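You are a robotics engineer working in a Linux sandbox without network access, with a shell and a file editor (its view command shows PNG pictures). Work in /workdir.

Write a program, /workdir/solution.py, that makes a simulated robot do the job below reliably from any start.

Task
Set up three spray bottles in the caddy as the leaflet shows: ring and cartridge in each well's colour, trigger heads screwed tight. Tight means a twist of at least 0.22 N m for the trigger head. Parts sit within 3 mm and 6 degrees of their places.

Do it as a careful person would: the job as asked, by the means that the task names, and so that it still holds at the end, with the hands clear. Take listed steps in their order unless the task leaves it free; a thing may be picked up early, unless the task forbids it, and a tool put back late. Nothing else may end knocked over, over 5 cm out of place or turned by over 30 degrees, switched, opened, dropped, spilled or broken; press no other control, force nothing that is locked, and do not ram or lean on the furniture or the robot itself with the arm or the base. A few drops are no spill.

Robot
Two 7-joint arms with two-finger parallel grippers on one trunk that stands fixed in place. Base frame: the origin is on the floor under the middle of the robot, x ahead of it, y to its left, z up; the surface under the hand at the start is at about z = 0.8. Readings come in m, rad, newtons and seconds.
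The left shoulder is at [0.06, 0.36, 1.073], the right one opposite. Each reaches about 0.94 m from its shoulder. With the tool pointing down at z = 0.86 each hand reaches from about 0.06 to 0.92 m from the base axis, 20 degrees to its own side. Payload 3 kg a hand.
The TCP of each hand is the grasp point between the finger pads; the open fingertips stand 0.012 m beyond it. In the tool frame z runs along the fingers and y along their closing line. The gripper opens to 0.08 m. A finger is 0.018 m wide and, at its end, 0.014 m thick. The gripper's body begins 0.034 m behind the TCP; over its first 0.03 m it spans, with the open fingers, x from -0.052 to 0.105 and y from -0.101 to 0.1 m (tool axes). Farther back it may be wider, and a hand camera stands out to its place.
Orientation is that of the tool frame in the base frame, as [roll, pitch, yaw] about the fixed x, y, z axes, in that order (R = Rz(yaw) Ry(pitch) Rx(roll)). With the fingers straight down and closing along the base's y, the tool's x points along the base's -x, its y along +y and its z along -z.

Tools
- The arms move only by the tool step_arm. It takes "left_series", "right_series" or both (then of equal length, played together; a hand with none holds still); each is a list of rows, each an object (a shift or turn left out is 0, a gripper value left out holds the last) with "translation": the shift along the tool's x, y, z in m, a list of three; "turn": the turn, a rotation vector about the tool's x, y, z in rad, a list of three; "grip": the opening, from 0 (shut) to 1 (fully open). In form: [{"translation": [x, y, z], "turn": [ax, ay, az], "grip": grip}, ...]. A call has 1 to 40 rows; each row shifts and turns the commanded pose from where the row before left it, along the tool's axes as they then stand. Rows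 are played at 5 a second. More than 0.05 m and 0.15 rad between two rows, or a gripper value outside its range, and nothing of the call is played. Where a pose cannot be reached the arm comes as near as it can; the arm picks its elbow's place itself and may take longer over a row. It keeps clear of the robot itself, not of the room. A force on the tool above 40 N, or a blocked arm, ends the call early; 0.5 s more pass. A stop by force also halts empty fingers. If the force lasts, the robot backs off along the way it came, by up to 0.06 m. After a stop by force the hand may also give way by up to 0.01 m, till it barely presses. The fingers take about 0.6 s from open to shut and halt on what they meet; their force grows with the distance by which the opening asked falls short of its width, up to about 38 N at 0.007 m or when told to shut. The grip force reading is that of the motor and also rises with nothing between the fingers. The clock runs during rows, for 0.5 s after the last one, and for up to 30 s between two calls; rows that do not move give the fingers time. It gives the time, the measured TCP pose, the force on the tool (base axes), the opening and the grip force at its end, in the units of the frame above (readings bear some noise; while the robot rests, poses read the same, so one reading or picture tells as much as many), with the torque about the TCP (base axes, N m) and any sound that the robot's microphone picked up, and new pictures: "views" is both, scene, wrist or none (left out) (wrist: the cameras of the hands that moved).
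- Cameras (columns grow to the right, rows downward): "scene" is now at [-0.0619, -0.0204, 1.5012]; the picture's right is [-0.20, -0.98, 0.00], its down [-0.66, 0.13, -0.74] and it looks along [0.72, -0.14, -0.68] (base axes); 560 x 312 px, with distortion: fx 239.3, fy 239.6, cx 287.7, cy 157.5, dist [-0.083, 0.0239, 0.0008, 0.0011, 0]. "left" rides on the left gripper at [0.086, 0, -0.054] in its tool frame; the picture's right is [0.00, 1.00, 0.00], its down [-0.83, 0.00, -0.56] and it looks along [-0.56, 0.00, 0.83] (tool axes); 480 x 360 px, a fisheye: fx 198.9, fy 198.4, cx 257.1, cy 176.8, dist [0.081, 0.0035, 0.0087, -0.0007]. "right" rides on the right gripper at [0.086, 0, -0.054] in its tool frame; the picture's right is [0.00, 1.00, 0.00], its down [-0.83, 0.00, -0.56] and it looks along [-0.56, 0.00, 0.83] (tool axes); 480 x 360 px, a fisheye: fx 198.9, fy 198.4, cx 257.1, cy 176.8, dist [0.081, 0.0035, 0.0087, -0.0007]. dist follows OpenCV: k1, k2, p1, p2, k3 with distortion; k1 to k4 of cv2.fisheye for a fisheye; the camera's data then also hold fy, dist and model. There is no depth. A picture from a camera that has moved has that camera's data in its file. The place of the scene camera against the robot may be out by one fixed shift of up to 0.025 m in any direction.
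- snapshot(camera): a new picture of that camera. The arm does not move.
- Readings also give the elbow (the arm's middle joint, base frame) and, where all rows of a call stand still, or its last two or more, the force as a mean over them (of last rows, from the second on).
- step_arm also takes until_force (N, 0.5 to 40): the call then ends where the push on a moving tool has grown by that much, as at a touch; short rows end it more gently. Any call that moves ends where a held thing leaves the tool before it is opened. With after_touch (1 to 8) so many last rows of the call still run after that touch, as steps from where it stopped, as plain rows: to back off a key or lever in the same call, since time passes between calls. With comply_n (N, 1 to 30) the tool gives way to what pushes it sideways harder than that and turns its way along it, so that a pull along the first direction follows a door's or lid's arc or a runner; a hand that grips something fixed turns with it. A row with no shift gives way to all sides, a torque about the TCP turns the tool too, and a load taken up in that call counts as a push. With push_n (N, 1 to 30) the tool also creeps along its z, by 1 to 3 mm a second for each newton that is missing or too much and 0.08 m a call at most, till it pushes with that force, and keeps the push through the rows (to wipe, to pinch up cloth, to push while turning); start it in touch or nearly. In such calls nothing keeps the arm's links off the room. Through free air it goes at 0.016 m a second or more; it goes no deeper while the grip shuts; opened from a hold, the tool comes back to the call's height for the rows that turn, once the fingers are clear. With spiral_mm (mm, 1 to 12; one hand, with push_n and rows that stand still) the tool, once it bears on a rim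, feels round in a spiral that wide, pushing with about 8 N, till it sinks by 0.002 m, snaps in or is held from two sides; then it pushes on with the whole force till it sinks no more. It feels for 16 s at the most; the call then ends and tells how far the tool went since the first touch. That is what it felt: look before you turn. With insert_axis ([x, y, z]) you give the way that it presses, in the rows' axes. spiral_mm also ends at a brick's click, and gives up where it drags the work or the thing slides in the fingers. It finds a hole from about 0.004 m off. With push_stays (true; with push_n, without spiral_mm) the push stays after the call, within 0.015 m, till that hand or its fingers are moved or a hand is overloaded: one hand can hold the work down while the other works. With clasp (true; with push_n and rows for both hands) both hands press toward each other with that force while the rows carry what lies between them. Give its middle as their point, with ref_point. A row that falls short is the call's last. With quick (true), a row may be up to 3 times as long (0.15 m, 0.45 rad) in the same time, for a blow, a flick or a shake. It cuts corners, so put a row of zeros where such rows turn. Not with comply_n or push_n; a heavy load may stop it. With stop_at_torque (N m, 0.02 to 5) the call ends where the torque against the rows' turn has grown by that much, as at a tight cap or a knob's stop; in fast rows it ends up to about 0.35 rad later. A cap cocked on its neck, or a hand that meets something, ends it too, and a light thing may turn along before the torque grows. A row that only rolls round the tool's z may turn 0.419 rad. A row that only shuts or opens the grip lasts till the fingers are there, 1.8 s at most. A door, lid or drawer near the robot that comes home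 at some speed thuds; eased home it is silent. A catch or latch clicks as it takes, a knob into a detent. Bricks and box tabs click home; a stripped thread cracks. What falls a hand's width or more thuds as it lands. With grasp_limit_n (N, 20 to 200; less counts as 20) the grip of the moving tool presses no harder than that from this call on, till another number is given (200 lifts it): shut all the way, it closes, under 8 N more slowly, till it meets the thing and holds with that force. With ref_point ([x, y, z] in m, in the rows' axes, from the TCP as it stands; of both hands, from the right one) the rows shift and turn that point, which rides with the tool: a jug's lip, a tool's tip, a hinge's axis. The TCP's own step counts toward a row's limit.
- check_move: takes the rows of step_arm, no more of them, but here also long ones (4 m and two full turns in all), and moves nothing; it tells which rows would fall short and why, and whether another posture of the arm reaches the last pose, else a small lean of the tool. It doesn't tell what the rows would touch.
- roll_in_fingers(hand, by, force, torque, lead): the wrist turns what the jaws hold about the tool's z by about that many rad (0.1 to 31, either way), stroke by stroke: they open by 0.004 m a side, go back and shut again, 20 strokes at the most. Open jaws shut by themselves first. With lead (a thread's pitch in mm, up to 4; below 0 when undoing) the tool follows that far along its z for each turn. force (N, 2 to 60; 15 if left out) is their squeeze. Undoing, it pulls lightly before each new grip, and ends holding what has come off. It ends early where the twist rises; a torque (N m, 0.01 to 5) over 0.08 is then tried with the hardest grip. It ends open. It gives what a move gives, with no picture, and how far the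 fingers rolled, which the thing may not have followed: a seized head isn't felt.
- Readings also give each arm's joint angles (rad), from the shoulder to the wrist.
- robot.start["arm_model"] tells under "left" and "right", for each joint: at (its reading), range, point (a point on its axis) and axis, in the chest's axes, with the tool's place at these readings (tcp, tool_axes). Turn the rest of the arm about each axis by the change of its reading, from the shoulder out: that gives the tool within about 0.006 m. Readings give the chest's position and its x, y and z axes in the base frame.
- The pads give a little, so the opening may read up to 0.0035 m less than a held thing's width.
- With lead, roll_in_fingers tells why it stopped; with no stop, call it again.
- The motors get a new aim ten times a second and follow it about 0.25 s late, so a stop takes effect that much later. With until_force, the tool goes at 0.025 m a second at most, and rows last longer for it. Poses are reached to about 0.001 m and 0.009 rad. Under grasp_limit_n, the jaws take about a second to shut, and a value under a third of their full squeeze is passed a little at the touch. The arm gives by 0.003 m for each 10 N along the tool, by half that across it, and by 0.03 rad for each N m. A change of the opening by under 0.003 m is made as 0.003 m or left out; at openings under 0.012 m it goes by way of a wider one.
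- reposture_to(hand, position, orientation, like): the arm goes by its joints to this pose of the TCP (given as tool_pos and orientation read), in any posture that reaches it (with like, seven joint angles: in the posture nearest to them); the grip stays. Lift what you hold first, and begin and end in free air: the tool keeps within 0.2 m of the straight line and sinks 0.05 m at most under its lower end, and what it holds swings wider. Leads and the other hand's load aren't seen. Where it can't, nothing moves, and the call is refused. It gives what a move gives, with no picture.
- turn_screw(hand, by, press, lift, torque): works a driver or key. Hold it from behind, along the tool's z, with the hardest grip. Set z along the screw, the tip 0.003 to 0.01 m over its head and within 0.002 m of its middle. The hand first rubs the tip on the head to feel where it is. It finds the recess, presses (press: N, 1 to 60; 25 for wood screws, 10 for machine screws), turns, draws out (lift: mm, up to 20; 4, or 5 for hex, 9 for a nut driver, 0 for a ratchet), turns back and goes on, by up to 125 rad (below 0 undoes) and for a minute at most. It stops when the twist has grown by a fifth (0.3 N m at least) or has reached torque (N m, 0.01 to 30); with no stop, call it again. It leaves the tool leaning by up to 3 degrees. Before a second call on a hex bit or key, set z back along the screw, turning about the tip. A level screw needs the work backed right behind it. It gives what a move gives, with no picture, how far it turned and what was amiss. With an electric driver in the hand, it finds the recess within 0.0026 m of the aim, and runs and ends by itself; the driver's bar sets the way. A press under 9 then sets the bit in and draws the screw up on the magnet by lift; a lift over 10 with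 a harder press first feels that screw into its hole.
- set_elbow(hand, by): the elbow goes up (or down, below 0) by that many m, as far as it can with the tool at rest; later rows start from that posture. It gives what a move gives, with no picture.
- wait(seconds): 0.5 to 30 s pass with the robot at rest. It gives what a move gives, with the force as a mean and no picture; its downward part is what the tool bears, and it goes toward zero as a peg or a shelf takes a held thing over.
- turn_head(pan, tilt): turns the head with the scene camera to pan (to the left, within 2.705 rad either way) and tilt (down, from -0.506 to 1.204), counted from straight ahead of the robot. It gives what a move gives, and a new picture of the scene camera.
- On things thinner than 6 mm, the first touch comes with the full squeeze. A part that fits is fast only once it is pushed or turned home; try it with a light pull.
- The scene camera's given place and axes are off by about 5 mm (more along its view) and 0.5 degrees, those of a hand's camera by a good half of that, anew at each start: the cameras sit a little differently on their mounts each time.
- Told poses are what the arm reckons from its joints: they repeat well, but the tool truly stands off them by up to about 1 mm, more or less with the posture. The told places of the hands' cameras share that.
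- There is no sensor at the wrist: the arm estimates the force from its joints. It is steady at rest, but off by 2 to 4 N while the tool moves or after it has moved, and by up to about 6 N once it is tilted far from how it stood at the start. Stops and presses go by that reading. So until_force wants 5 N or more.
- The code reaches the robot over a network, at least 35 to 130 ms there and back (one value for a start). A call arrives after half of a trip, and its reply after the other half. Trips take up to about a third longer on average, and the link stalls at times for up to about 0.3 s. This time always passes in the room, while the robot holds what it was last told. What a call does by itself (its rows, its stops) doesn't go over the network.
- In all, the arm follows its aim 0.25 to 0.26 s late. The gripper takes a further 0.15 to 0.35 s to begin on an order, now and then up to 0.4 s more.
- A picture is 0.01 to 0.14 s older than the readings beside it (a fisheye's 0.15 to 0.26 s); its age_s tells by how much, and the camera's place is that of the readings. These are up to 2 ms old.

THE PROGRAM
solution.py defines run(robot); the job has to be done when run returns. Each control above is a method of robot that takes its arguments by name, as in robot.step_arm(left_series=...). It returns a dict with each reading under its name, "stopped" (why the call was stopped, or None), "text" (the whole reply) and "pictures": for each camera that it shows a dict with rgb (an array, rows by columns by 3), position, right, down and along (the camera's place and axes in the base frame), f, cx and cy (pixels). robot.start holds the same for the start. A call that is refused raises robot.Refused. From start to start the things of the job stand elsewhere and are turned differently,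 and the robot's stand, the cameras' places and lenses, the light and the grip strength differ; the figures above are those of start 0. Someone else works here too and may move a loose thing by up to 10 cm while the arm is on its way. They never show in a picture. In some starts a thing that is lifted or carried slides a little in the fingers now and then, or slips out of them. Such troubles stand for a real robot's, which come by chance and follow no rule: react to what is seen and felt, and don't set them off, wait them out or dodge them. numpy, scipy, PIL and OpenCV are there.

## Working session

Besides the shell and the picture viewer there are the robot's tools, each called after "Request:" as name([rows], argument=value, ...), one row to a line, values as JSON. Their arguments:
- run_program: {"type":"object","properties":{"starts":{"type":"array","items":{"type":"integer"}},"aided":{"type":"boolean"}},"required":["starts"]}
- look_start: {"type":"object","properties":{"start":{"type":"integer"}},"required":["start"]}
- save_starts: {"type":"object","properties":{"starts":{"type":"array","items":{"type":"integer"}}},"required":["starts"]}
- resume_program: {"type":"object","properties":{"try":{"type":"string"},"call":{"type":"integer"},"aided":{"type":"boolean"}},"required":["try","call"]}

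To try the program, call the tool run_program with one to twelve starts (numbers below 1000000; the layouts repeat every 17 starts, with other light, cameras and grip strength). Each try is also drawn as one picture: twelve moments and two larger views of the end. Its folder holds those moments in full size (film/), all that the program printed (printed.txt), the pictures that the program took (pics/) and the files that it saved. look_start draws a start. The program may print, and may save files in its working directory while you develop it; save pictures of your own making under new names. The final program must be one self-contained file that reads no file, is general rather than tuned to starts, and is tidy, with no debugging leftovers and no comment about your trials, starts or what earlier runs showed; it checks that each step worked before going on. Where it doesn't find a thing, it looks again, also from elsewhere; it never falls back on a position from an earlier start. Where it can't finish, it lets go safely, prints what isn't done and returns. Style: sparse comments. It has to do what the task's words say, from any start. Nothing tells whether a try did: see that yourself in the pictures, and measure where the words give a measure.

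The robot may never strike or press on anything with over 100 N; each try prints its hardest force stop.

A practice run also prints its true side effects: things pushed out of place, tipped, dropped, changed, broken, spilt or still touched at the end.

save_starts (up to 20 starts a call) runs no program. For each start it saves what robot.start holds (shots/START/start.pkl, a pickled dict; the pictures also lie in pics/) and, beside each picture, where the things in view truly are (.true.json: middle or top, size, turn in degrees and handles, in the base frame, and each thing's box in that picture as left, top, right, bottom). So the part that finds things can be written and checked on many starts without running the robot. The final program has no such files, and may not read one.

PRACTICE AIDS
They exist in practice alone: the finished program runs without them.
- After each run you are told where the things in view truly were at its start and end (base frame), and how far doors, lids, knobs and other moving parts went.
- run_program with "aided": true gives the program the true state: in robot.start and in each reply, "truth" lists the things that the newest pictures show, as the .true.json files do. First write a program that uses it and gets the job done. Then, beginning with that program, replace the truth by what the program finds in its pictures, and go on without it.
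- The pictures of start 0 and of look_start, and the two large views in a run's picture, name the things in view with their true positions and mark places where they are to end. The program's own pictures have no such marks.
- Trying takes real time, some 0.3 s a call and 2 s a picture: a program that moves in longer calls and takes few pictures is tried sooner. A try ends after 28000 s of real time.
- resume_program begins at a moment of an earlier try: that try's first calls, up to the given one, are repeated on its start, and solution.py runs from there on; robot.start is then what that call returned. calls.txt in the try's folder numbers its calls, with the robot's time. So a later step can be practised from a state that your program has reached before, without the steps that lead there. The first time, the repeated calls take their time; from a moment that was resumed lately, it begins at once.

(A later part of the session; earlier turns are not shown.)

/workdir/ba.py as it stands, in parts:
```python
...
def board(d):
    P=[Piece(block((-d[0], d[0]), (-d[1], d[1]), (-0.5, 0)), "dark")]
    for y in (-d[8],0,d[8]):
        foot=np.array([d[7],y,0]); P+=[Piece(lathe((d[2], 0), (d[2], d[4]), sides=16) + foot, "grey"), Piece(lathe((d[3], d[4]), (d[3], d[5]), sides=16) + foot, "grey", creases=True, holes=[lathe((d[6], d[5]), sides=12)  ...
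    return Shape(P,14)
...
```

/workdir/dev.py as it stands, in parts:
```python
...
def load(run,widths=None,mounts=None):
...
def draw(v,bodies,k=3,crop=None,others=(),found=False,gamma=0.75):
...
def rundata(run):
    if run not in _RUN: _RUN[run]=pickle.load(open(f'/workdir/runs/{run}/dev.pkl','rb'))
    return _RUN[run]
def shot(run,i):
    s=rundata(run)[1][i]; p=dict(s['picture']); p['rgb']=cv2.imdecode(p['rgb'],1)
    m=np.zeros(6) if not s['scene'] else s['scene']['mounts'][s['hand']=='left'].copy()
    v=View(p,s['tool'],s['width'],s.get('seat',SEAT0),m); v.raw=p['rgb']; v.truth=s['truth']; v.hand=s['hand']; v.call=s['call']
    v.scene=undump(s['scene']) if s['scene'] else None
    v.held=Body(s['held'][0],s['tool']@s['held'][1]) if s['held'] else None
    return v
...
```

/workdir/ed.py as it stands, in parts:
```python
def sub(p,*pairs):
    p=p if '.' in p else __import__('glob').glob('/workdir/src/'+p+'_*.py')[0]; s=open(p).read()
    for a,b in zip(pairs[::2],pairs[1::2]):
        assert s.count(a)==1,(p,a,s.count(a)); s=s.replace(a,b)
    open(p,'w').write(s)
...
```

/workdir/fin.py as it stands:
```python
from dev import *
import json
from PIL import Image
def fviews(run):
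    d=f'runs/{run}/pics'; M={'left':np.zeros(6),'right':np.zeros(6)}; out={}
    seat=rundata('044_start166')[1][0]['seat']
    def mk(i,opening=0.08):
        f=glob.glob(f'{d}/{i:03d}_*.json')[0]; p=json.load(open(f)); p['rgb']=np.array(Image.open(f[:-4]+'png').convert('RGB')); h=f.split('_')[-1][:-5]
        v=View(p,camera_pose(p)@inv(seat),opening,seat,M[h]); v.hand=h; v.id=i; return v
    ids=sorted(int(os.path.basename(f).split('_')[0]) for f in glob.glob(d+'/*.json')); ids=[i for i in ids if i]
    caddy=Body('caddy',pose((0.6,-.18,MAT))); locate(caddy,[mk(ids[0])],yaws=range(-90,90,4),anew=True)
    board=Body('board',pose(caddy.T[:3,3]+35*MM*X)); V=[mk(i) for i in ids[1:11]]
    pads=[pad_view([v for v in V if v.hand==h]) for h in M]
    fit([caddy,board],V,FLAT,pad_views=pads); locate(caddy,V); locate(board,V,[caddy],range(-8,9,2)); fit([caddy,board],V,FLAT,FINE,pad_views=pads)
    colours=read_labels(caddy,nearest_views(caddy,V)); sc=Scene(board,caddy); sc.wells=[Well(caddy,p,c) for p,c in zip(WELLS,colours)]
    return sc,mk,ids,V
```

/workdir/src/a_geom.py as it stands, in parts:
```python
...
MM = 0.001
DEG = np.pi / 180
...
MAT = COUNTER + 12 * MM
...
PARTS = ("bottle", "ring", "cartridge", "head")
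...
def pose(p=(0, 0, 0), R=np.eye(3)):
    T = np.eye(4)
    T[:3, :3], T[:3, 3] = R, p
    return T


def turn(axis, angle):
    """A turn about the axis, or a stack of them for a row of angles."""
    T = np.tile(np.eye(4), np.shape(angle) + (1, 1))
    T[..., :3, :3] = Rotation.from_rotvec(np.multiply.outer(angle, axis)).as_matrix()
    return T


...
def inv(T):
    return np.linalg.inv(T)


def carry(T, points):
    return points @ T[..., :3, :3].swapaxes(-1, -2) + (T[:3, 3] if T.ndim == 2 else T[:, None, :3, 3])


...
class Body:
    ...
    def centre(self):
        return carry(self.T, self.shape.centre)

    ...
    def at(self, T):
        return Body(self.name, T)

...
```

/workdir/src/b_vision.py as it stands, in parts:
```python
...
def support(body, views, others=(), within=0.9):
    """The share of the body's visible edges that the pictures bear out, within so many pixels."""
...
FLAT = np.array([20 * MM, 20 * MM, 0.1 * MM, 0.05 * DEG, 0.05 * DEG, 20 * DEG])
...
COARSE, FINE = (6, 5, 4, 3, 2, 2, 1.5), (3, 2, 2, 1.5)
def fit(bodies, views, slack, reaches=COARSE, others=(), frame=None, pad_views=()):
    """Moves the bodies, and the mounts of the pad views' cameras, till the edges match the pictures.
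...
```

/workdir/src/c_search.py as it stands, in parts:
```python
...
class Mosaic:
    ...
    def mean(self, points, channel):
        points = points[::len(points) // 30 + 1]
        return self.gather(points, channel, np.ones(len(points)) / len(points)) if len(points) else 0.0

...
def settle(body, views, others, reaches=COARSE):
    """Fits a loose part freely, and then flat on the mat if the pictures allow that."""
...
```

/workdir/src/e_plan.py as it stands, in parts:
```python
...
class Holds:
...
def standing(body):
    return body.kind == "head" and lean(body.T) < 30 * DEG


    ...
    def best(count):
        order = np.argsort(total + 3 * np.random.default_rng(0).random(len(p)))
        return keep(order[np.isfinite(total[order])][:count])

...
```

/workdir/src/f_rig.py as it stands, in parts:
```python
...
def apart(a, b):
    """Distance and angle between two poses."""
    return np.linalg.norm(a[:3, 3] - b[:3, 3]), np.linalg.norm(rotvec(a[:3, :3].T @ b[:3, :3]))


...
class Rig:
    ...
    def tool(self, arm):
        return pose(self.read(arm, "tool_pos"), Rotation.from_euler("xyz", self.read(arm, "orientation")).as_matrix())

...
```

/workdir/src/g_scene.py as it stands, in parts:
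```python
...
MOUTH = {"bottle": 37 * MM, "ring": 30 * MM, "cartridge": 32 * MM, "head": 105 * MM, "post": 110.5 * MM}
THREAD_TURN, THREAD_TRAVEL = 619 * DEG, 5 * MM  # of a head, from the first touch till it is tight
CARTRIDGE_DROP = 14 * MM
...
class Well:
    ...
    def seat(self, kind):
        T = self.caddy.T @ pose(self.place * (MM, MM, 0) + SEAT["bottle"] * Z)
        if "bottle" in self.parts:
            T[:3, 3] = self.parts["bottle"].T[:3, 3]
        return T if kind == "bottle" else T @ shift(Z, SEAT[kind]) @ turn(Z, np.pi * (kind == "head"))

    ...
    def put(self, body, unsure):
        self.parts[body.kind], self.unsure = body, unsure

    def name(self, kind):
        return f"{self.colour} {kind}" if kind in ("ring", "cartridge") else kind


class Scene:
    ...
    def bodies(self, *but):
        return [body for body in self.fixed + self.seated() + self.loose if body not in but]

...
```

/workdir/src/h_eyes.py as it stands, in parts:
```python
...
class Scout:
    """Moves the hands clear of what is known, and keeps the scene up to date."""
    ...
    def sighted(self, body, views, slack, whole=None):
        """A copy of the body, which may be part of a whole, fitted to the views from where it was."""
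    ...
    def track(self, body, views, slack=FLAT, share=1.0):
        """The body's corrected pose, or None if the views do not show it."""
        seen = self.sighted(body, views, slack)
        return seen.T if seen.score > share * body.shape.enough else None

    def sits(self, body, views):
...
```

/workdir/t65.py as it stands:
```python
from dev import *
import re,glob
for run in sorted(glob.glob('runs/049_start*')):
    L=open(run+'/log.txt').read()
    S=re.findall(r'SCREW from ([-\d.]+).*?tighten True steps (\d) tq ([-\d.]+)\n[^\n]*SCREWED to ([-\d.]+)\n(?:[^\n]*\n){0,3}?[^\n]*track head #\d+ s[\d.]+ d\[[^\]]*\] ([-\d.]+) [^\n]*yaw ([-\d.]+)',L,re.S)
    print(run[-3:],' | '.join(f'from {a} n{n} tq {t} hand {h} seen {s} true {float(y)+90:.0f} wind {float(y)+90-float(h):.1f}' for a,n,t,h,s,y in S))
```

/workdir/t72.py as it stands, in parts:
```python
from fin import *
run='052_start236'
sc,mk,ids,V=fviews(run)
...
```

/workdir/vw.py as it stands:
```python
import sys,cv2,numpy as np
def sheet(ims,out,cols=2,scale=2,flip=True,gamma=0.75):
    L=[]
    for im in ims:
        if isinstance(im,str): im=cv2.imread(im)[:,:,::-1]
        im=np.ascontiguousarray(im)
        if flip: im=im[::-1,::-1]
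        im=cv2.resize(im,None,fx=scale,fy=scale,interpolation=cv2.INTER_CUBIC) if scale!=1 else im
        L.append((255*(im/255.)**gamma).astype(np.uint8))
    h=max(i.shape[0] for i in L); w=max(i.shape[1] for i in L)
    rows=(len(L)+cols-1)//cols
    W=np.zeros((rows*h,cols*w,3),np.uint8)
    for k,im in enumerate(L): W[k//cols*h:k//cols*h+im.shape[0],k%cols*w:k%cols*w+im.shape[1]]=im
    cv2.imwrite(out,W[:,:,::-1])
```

```bash
cd /workdir && cat > t74.py <<'E'
from dev import *
ims=[]
for run,i in (('044_start172',43),('044_start172',14),('044_start166',13),('048_start209',21),('044_start167',81),('044_start160',63)):
    v=shot(run,i); sc=v.scene; best=None
    for b in sc.loose:
        if b.kind!='head': continue
        loc=carry(inv(v.tool),b.skin)
        if np.linalg.norm(loc-(0,0,.07),axis=1).min()>.03: continue
        O=[sc.board]+sc.bodies(b); gs=[]
        for T in (b.T,b.T@turn(Z,np.pi)):
            g=b.at(T); fit([g],[v],FLAT,COARSE,O); g.score=support(g,[v],O); gs.append(g)
        if not best or gs[1].score-gs[0].score>best[1].score-best[0].score: best=gs
    ims.append(np.vstack([draw(v,[g],1.2,(best[0].centre,115),O) for g in best]))
cv2.imwrite('v/a.png',np.hstack(ims)[...,::-1])
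E
python t74.py; python t65.py
```

```text
218 from -101.0 n3 tq 0.50 hand -11.2 seen -1.9 true -2 wind 9.2 | from -101.0 n3 tq 0.66 hand -8.6 seen 2.5 true 2 wind 10.6 | from -100.9 n3 tq 0.67 hand -10.3 seen 0.7 true 0 wind 10.3
219 from -100.7 n2 tq 0.66 hand -9.9 seen 2.0 true 1 wind 10.9 | from -100.9 n2 tq 0.50 hand -8.6 seen 2.1 true 2 wind 10.6 | from -101.1 n2 tq 0.87 hand -11.4 seen 0.9 true 0 wind 11.4
220 from -100.8 n2 tq 0.52 hand -15.7 seen -5.0 true -6 wind 9.7 | from -100.8 n2 tq 0.52 hand -5.0 seen 3.4 true 3 wind 8.0 | from -101.2 n3 tq 0.48 hand -8.5 seen -0.2 true -1 wind 7.5
221 from -100.7 n2 tq 0.61 hand -13.0 seen -1.5 true -1 wind 12.0 | from -101.0 n2 tq 0.57 hand -10.5 seen 0.2 true 0 wind 10.5 | from -100.7 n2 tq 0.58 hand -10.7 seen -0.3 true -1 wind 9.7
222 from -101.2 n3 tq 0.63 hand -12.1 seen -0.5 true -1 wind 11.1 | from -101.0 n3 tq 0.65 hand -11.4 seen 0.9 true 0 wind 11.4 | from -101.1 n2 tq 0.49 hand -7.2 seen 3.6 true 2 wind 9.2
223 from -101.2 n3 tq 0.54 hand -12.5 seen -0.7 true -1 wind 11.5 | from -100.8 n3 tq 0.49 hand -12.1 seen -0.3 true -1 wind 11.1 | from -101.2 n2 tq 0.45 hand -9.7 seen 1.3 true 0 wind 9.7
224 from -100.7 n1 tq 0.48 hand -10.1 seen -0.1 true 0 wind 10.1 | from -100.9 n2 tq 0.46 hand -8.3 seen 2.4 true 2 wind 10.3 | from -101.0 n1 tq 0.48 hand -10.5 seen -0.4 true -1 wind 9.5
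225 from -100.6 n2 tq 0.62 hand -7.4 seen 2.6 true 3 wind 10.4 | from -101.4 n3 tq 0.52 hand -8.1 seen 0.8 true 0 wind 8.1 | from -101.2 n2 tq 0.65 hand -10.1 seen 0.1 true -1 wind 9.1
226 from -101.0 n1 tq 0.46 hand -9.2 seen 1.6 true 1 wind 10.2 | from -101.3 n1 tq 0.53 hand -9.4 seen 0.6 true 0 wind 9.4 | from -100.8 n2 tq 0.62 hand -10.2 seen 1.4 true 1 wind 11.2
227 from -100.8 n2 tq 0.48 hand -11.3 seen -1.3 true -1 wind 10.3 | from -101.1 n2 tq 0.65 hand -9.8 seen 1.5 true 2 wind 11.8 | from -101.4 n3 tq 0.52 hand -12.1 seen -0.6 true -1 wind 11.1
228 from -100.8 n5 tq 0.58 hand -7.9 seen 2.6 true 2 wind 9.9 | from -101.0 n2 tq 0.58 hand -8.7 seen 1.5 true 1 wind 9.7 | from -101.2 n2 tq 0.78 hand -2.7 seen -0.8 true -1 wind 1.7
229 from -100.9 n2 tq 0.53 hand -10.4 seen 1.4 true 1 wind 11.4 | from -101.2 n4 tq 0.49 hand -15.0 seen -0.8 true -1 wind 14.0 | from -101.0 n3 tq 0.45 hand -13.3 seen -1.4 true -2 wind 11.3
```

View /workdir/v/a.png

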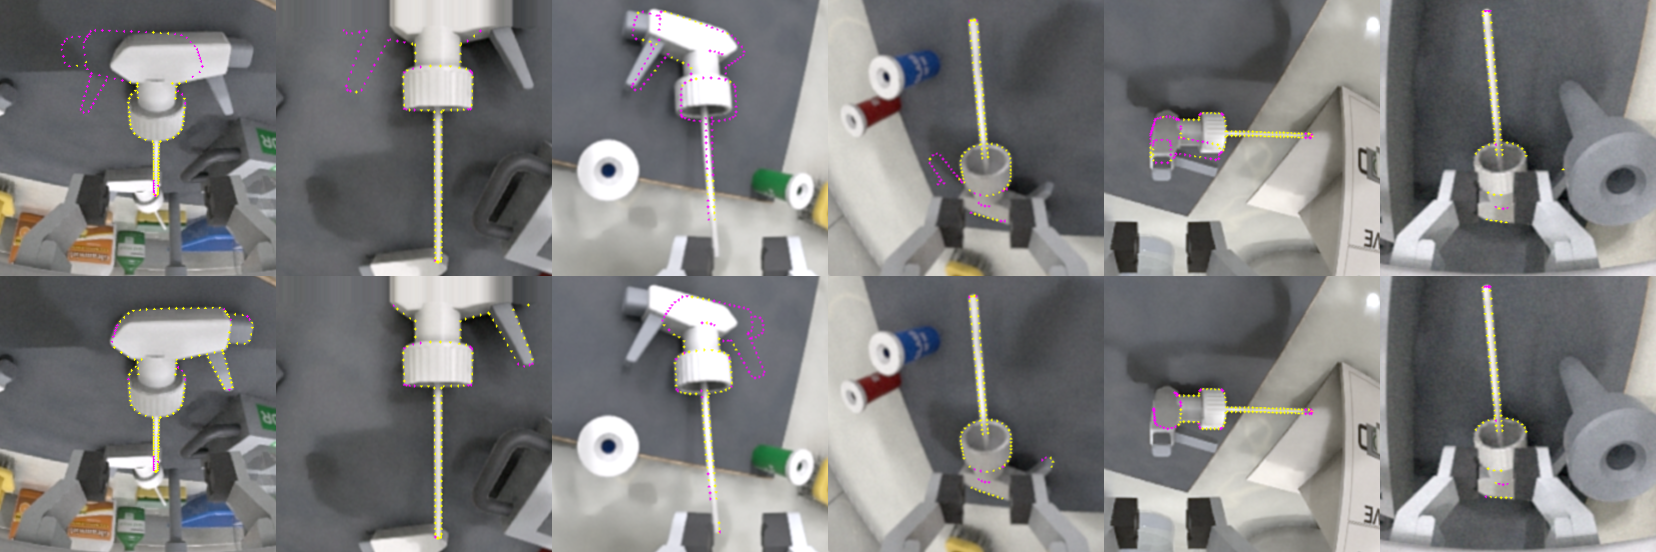

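```bash
cd /workdir && cp -r src src_052 && python - <<'E'
from ed import *
sub('h','''        """The body's corrected pose, or None if the views do not show it."""
        seen = self.sighted(body, views, slack)
        return seen.T if seen.score > share * body.shape.enough else None
''','''        """The body's corrected pose, or None if the views do not show it. A head may prove to face the other way."""
        seen = self.sighted(body, views, slack)
        for _ in range(2 if body.kind == "head" else 0):
            turned = self.sighted(body.at(seen.T @ turn(Z, np.pi)), views, slack, body)
            if turned.score < seen.score + 0.08:
                break
            seen = turned
        return seen.T if seen.score > share * body.shape.enough else None
''')
sub('g','619 * DEG','617 * DEG')
E
grep -n "track\|sighted" hook.py 2>/dev/null | head; cat build.sh; grep -n "class Body" -A32 src/a_geom.py; cat src/f_rig.py | sed -n 1,100p
```

```text
65:@hook(Scout, "sighted")
68:    log(f"  track {body.name} #{len(SHOTS)-1} s{s.score:.2f}", f"d{(s.centre - body.centre)[:2]*1000} {rotvec(s.T[:3,:3]@body.T[:3,:3].T)[2]/DEG:.1f}", truth_err(s))
cd /workdir; cat src/*.py > solution.py; [ "$1" = final ] || cat hook.py >> solution.py; python -m py_compile solution.py
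265:class Body:
266-    def __init__(self, name, T):
267-        self.name, self.T, self.shape = name, T, SHAPES[name]
268-        self.kind = name.split()[-1]
269-        self.score, self.moves, self.failed = 0.0, 0, []
270-
271-    @property
272-    def centre(self):
273-        return carry(self.T, self.shape.centre)
274-
275-    @property
276-    def middle(self):
277-        return carry(self.T, self.shape.middle)
278-
279-    @property
280-    def skin(self):
281-        return carry(self.T, self.shape.skin)
282-
283-    def at(self, T):
284-        return Body(self.name, T)
285-
286-    def hides(self, eye, points):
287-        back = inv(self.T)
288-        return self.shape.hides(carry(back, eye), carry(back, points))


# ---------------------------------------------------------------- the robot

class Trouble(Exception):
    """A step did not go as planned."""


def rows_between(begin, end, step, angle=0.12):
    way, spin = end[:3, 3] - begin[:3, 3], rotvec(begin[:3, :3].T @ end[:3, :3])
    n = int(max(np.linalg.norm(way) / step, np.linalg.norm(spin) / angle)) + 1
    axes = [begin[:3, :3] @ Rotation.from_rotvec(spin * k / n).as_matrix() for k in range(n)]
    return [{"translation": (way @ R / n).tolist(), "turn": (spin / n).tolist()} for R in axes]


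def apart(a, b):
    """Distance and angle between two poses."""
    return np.linalg.norm(a[:3, 3] - b[:3, 3]), np.linalg.norm(rotvec(a[:3, :3].T @ b[:3, :3]))


def within(a, b, distance, angle):
    return bool(np.all(np.array(apart(a, b)) < (distance, angle)))


class Rig:
    """The robot's controls and its latest readings."""
    SPAN = 80 * MM

    def __init__(self, robot):
        self.robot, self.now = robot, robot.start
        self.arms = [Arm(side, robot.start) for side in ("right", "left")]
        self.seats = {arm: inv(self.tool(arm)) @ camera_pose(robot.start["pictures"][arm.side]) for arm in self.arms}

    def read(self, arm, name):
        return np.array(self.now[f"{arm.side}_{name}"])

    def tool(self, arm):
        return pose(self.read(arm, "tool_pos"), Rotation.from_euler("xyz", self.read(arm, "orientation")).as_matrix())

    def joints(self, arm):
        return self.read(arm, "joint angles")

    def width(self, arm):
        return float(self.read(arm, "gripper_width"))

    def play(self, arm, rows, **options):
        """Plays the rows; tells why they were stopped, if they were."""
        for k in range(0, len(rows), 40):
            self.now = self.robot.step_arm(**{arm.side + "_series": rows[k:k + 40]}, **options)
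            if self.now["stopped"]:
                return self.now["stopped"]
        return None

    def slide(self, arm, poses, steps=40 * MM, **options):
        """Moves the tool straight from pose to pose, in rows as long as the steps."""
        legs = zip([self.tool(arm), *poses], poses, np.broadcast_to(steps, len(poses)))
        return self.play(arm, [row for leg in legs for row in rows_between(*leg)], **options)

    def grip(self, arm, opening):
        if abs(self.width(arm) - opening) > 2 * MM:
            self.play(arm, [{"grip": float(opening / self.SPAN)}])

    def shut(self, arm):
        """Shuts the fingers, again if a jolt has halted them."""
        if all(self.play(arm, [{"grip": 0.0}]) for _ in range(3)):
            raise Trouble(f"the {arm.side} fingers cannot shut")

    def swing(self, arm, q, T=None):
        """Goes straight through joint space to the posture, whose exact pose may be given."""
        begin = self.joints(arm)
        goal, length = arm.forward(q[None])[0][0] if T is None else T, abs(q - begin).max()
        if length < 1.8 and self.reposture(arm, q, goal):
            stopped = self.now["stopped"]
        elif length < 0.4:
            stopped = self.slide(arm, [*arm.forward(np.linspace(begin, q, 5)[1:-1])[0], goal], until_force=15)
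            stopped = stopped or not within(self.tool(arm), goal, 8 * MM, 3 * DEG) and "it falls short"
        else:
            self.swing(arm, (begin + q) / 2)
            return self.swing(arm, q, T)
        if stopped:
            raise Trouble(f"the {arm.side} arm did not get there ({stopped})")

    def reposture(self, arm, q, T):
        try:
            self.now = self.robot.reposture_to(hand=arm.side, position=T[:3, 3].tolist(), like=q.tolist(),
                                               orientation=Rotation.from_matrix(T[:3, :3]).as_euler("xyz").tolist())
        except self.robot.Refused:
            return False
        return True

    def pause(self, seconds):
        self.now = self.robot.wait(seconds=seconds)

    def look(self, arm):
        self.pause(0.5)
        picture = self.robot.snapshot(camera=arm.side)["pictures"][arm.side]
        return View(picture, self.tool(arm), self.width(arm), self.seats[arm], arm.mount)
```

```bash
cd /workdir && cat > t75.py <<'E'
from dev import *
from multiprocessing import Pool
def one(run):
    out=[]; S=rundata(run)[1]; i=11
    while i<len(S)-2:
        j=i
        while j<len(S) and j<i+4 and abs(S[j]['tool'][2,3]-MAT-.21)<.004 and S[j]['scene'] and np.linalg.norm((S[j]['tool']-S[i]['tool'])[:2,3])<.09: j+=1
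        if j-i>=3 and j<len(S) and S[j]['scene']:
            V=[shot(run,k) for k in range(i,j)]; sc=shot(run,j).scene; mid=np.mean([v.tool[:2,3] for v in V],0)
            for b in sc.loose:
                if b.kind=='head' and np.linalg.norm(b.centre[:2]-mid)<.1:
                    r=[]
                    for T in (b.T,b.T@turn(Z,np.pi)):
                        g=b.at(T); settle(g,V,[sc.board]+sc.bodies(b)); r.append(g.score)
                    out.append((run,i,standing(b),round(b.centre[0]-sc.board.T[0,3],2),*np.round(r,2)))
            i=j
        else: i+=1
    return out
runs=[os.path.basename(os.path.dirname(f)) for f in sorted(glob.glob('runs/04[0-9]_*/dev.pkl'))]
with Pool(2) as p: R=sum(p.map(one,runs),[])
d=np.array([r[-2]-r[-1] for r in R]); print(len(R),np.percentile(d,[0,5,10,25,50]))
for r in sorted(R,key=lambda r:r[-2]-r[-1])[:10]: print(*r)
E
time python t75.py
cat > t76.py <<'E'
from fin import *
sc,mk,ids,V=fviews('052_start236')
for w in sc.wells:
    for k in PARTS:
        if k=='head' and w.colour=='red': continue
        w.put(Body(w.name(k),w.seat(k)),False)
s=Scout.__new__(Scout); s.scene=sc; s.grip=None
H=pickle.load(open('t72.pkl','rb'))[2]
post=pose((.7846,-.35,.8164))@turn(Z,165*DEG)
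for i,T in ((411,H),(449,post),(455,post)):
    for flip in (0,1):
        b=Body('head',T@turn(Z,np.pi*flip)); sc.loose=[b]; t=time.time()
        R=s.track(b,[mk(i,.045)],FLAT,.75); print(i,flip,np.round(np.array(apart(R,T))/(MM,DEG),1),round(time.time()-t,2))
E
python t76.py
```

```text
34 [-0.09   0.099  0.16   0.2    0.22 ]
044_start167 82 False -0.01 0.68 0.77
048_start212 112 False 0.02 0.81 0.75
042_start141 64 False -0.14 0.83 0.71
042_start140 74 False -0.11 0.83 0.67
049_start225 90 False -0.12 0.69 0.53
049_start225 18 False 0.15 0.74 0.55
042_start142 68 False 0.05 0.78 0.59
044_start167 99 False -0.09 0.8 0.61
049_start225 119 False 0.05 0.71 0.51
044_start157 13 False 0.15 0.78 0.58
411 0 [2.5 0.7] 0.09
411 1 [2.5 0.7] 0.12
449 0 [1.  1.4] 0.09
449 1 [1.  1.4] 0.11
455 0 [0.9 2. ] 0.09
455 1 [0.9 2. ] 0.11
real	0m18.040s
user	0m32.777s
sys	0m1.498s
```

```bash
cd /workdir && sh build.sh final && cp solution.py final_053.py && cp -r src src_053 && awk 'length>120' solution.py | wc -l; diff final_052.py solution.py
```

```text
0
1499c1499
< THREAD_TURN, THREAD_TRAVEL = 619 * DEG, 5 * MM  # of a head, from the first touch till it is tight
---
> THREAD_TURN, THREAD_TRAVEL = 617 * DEG, 5 * MM  # of a head, from the first touch till it is tight
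1805c1805
<         """The body's corrected pose, or None if the views do not show it."""
---
>         """The body's corrected pose, or None if the views do not show it. A head may prove to face the other way."""
1806a1807,1811
>         for _ in range(2 if body.kind == "head" else 0):
>             turned = self.sighted(body.at(seen.T @ turn(Z, np.pi)), views, slack, body)
>             if turned.score < seen.score + 0.08:
>                 break
>             seen = turned
```

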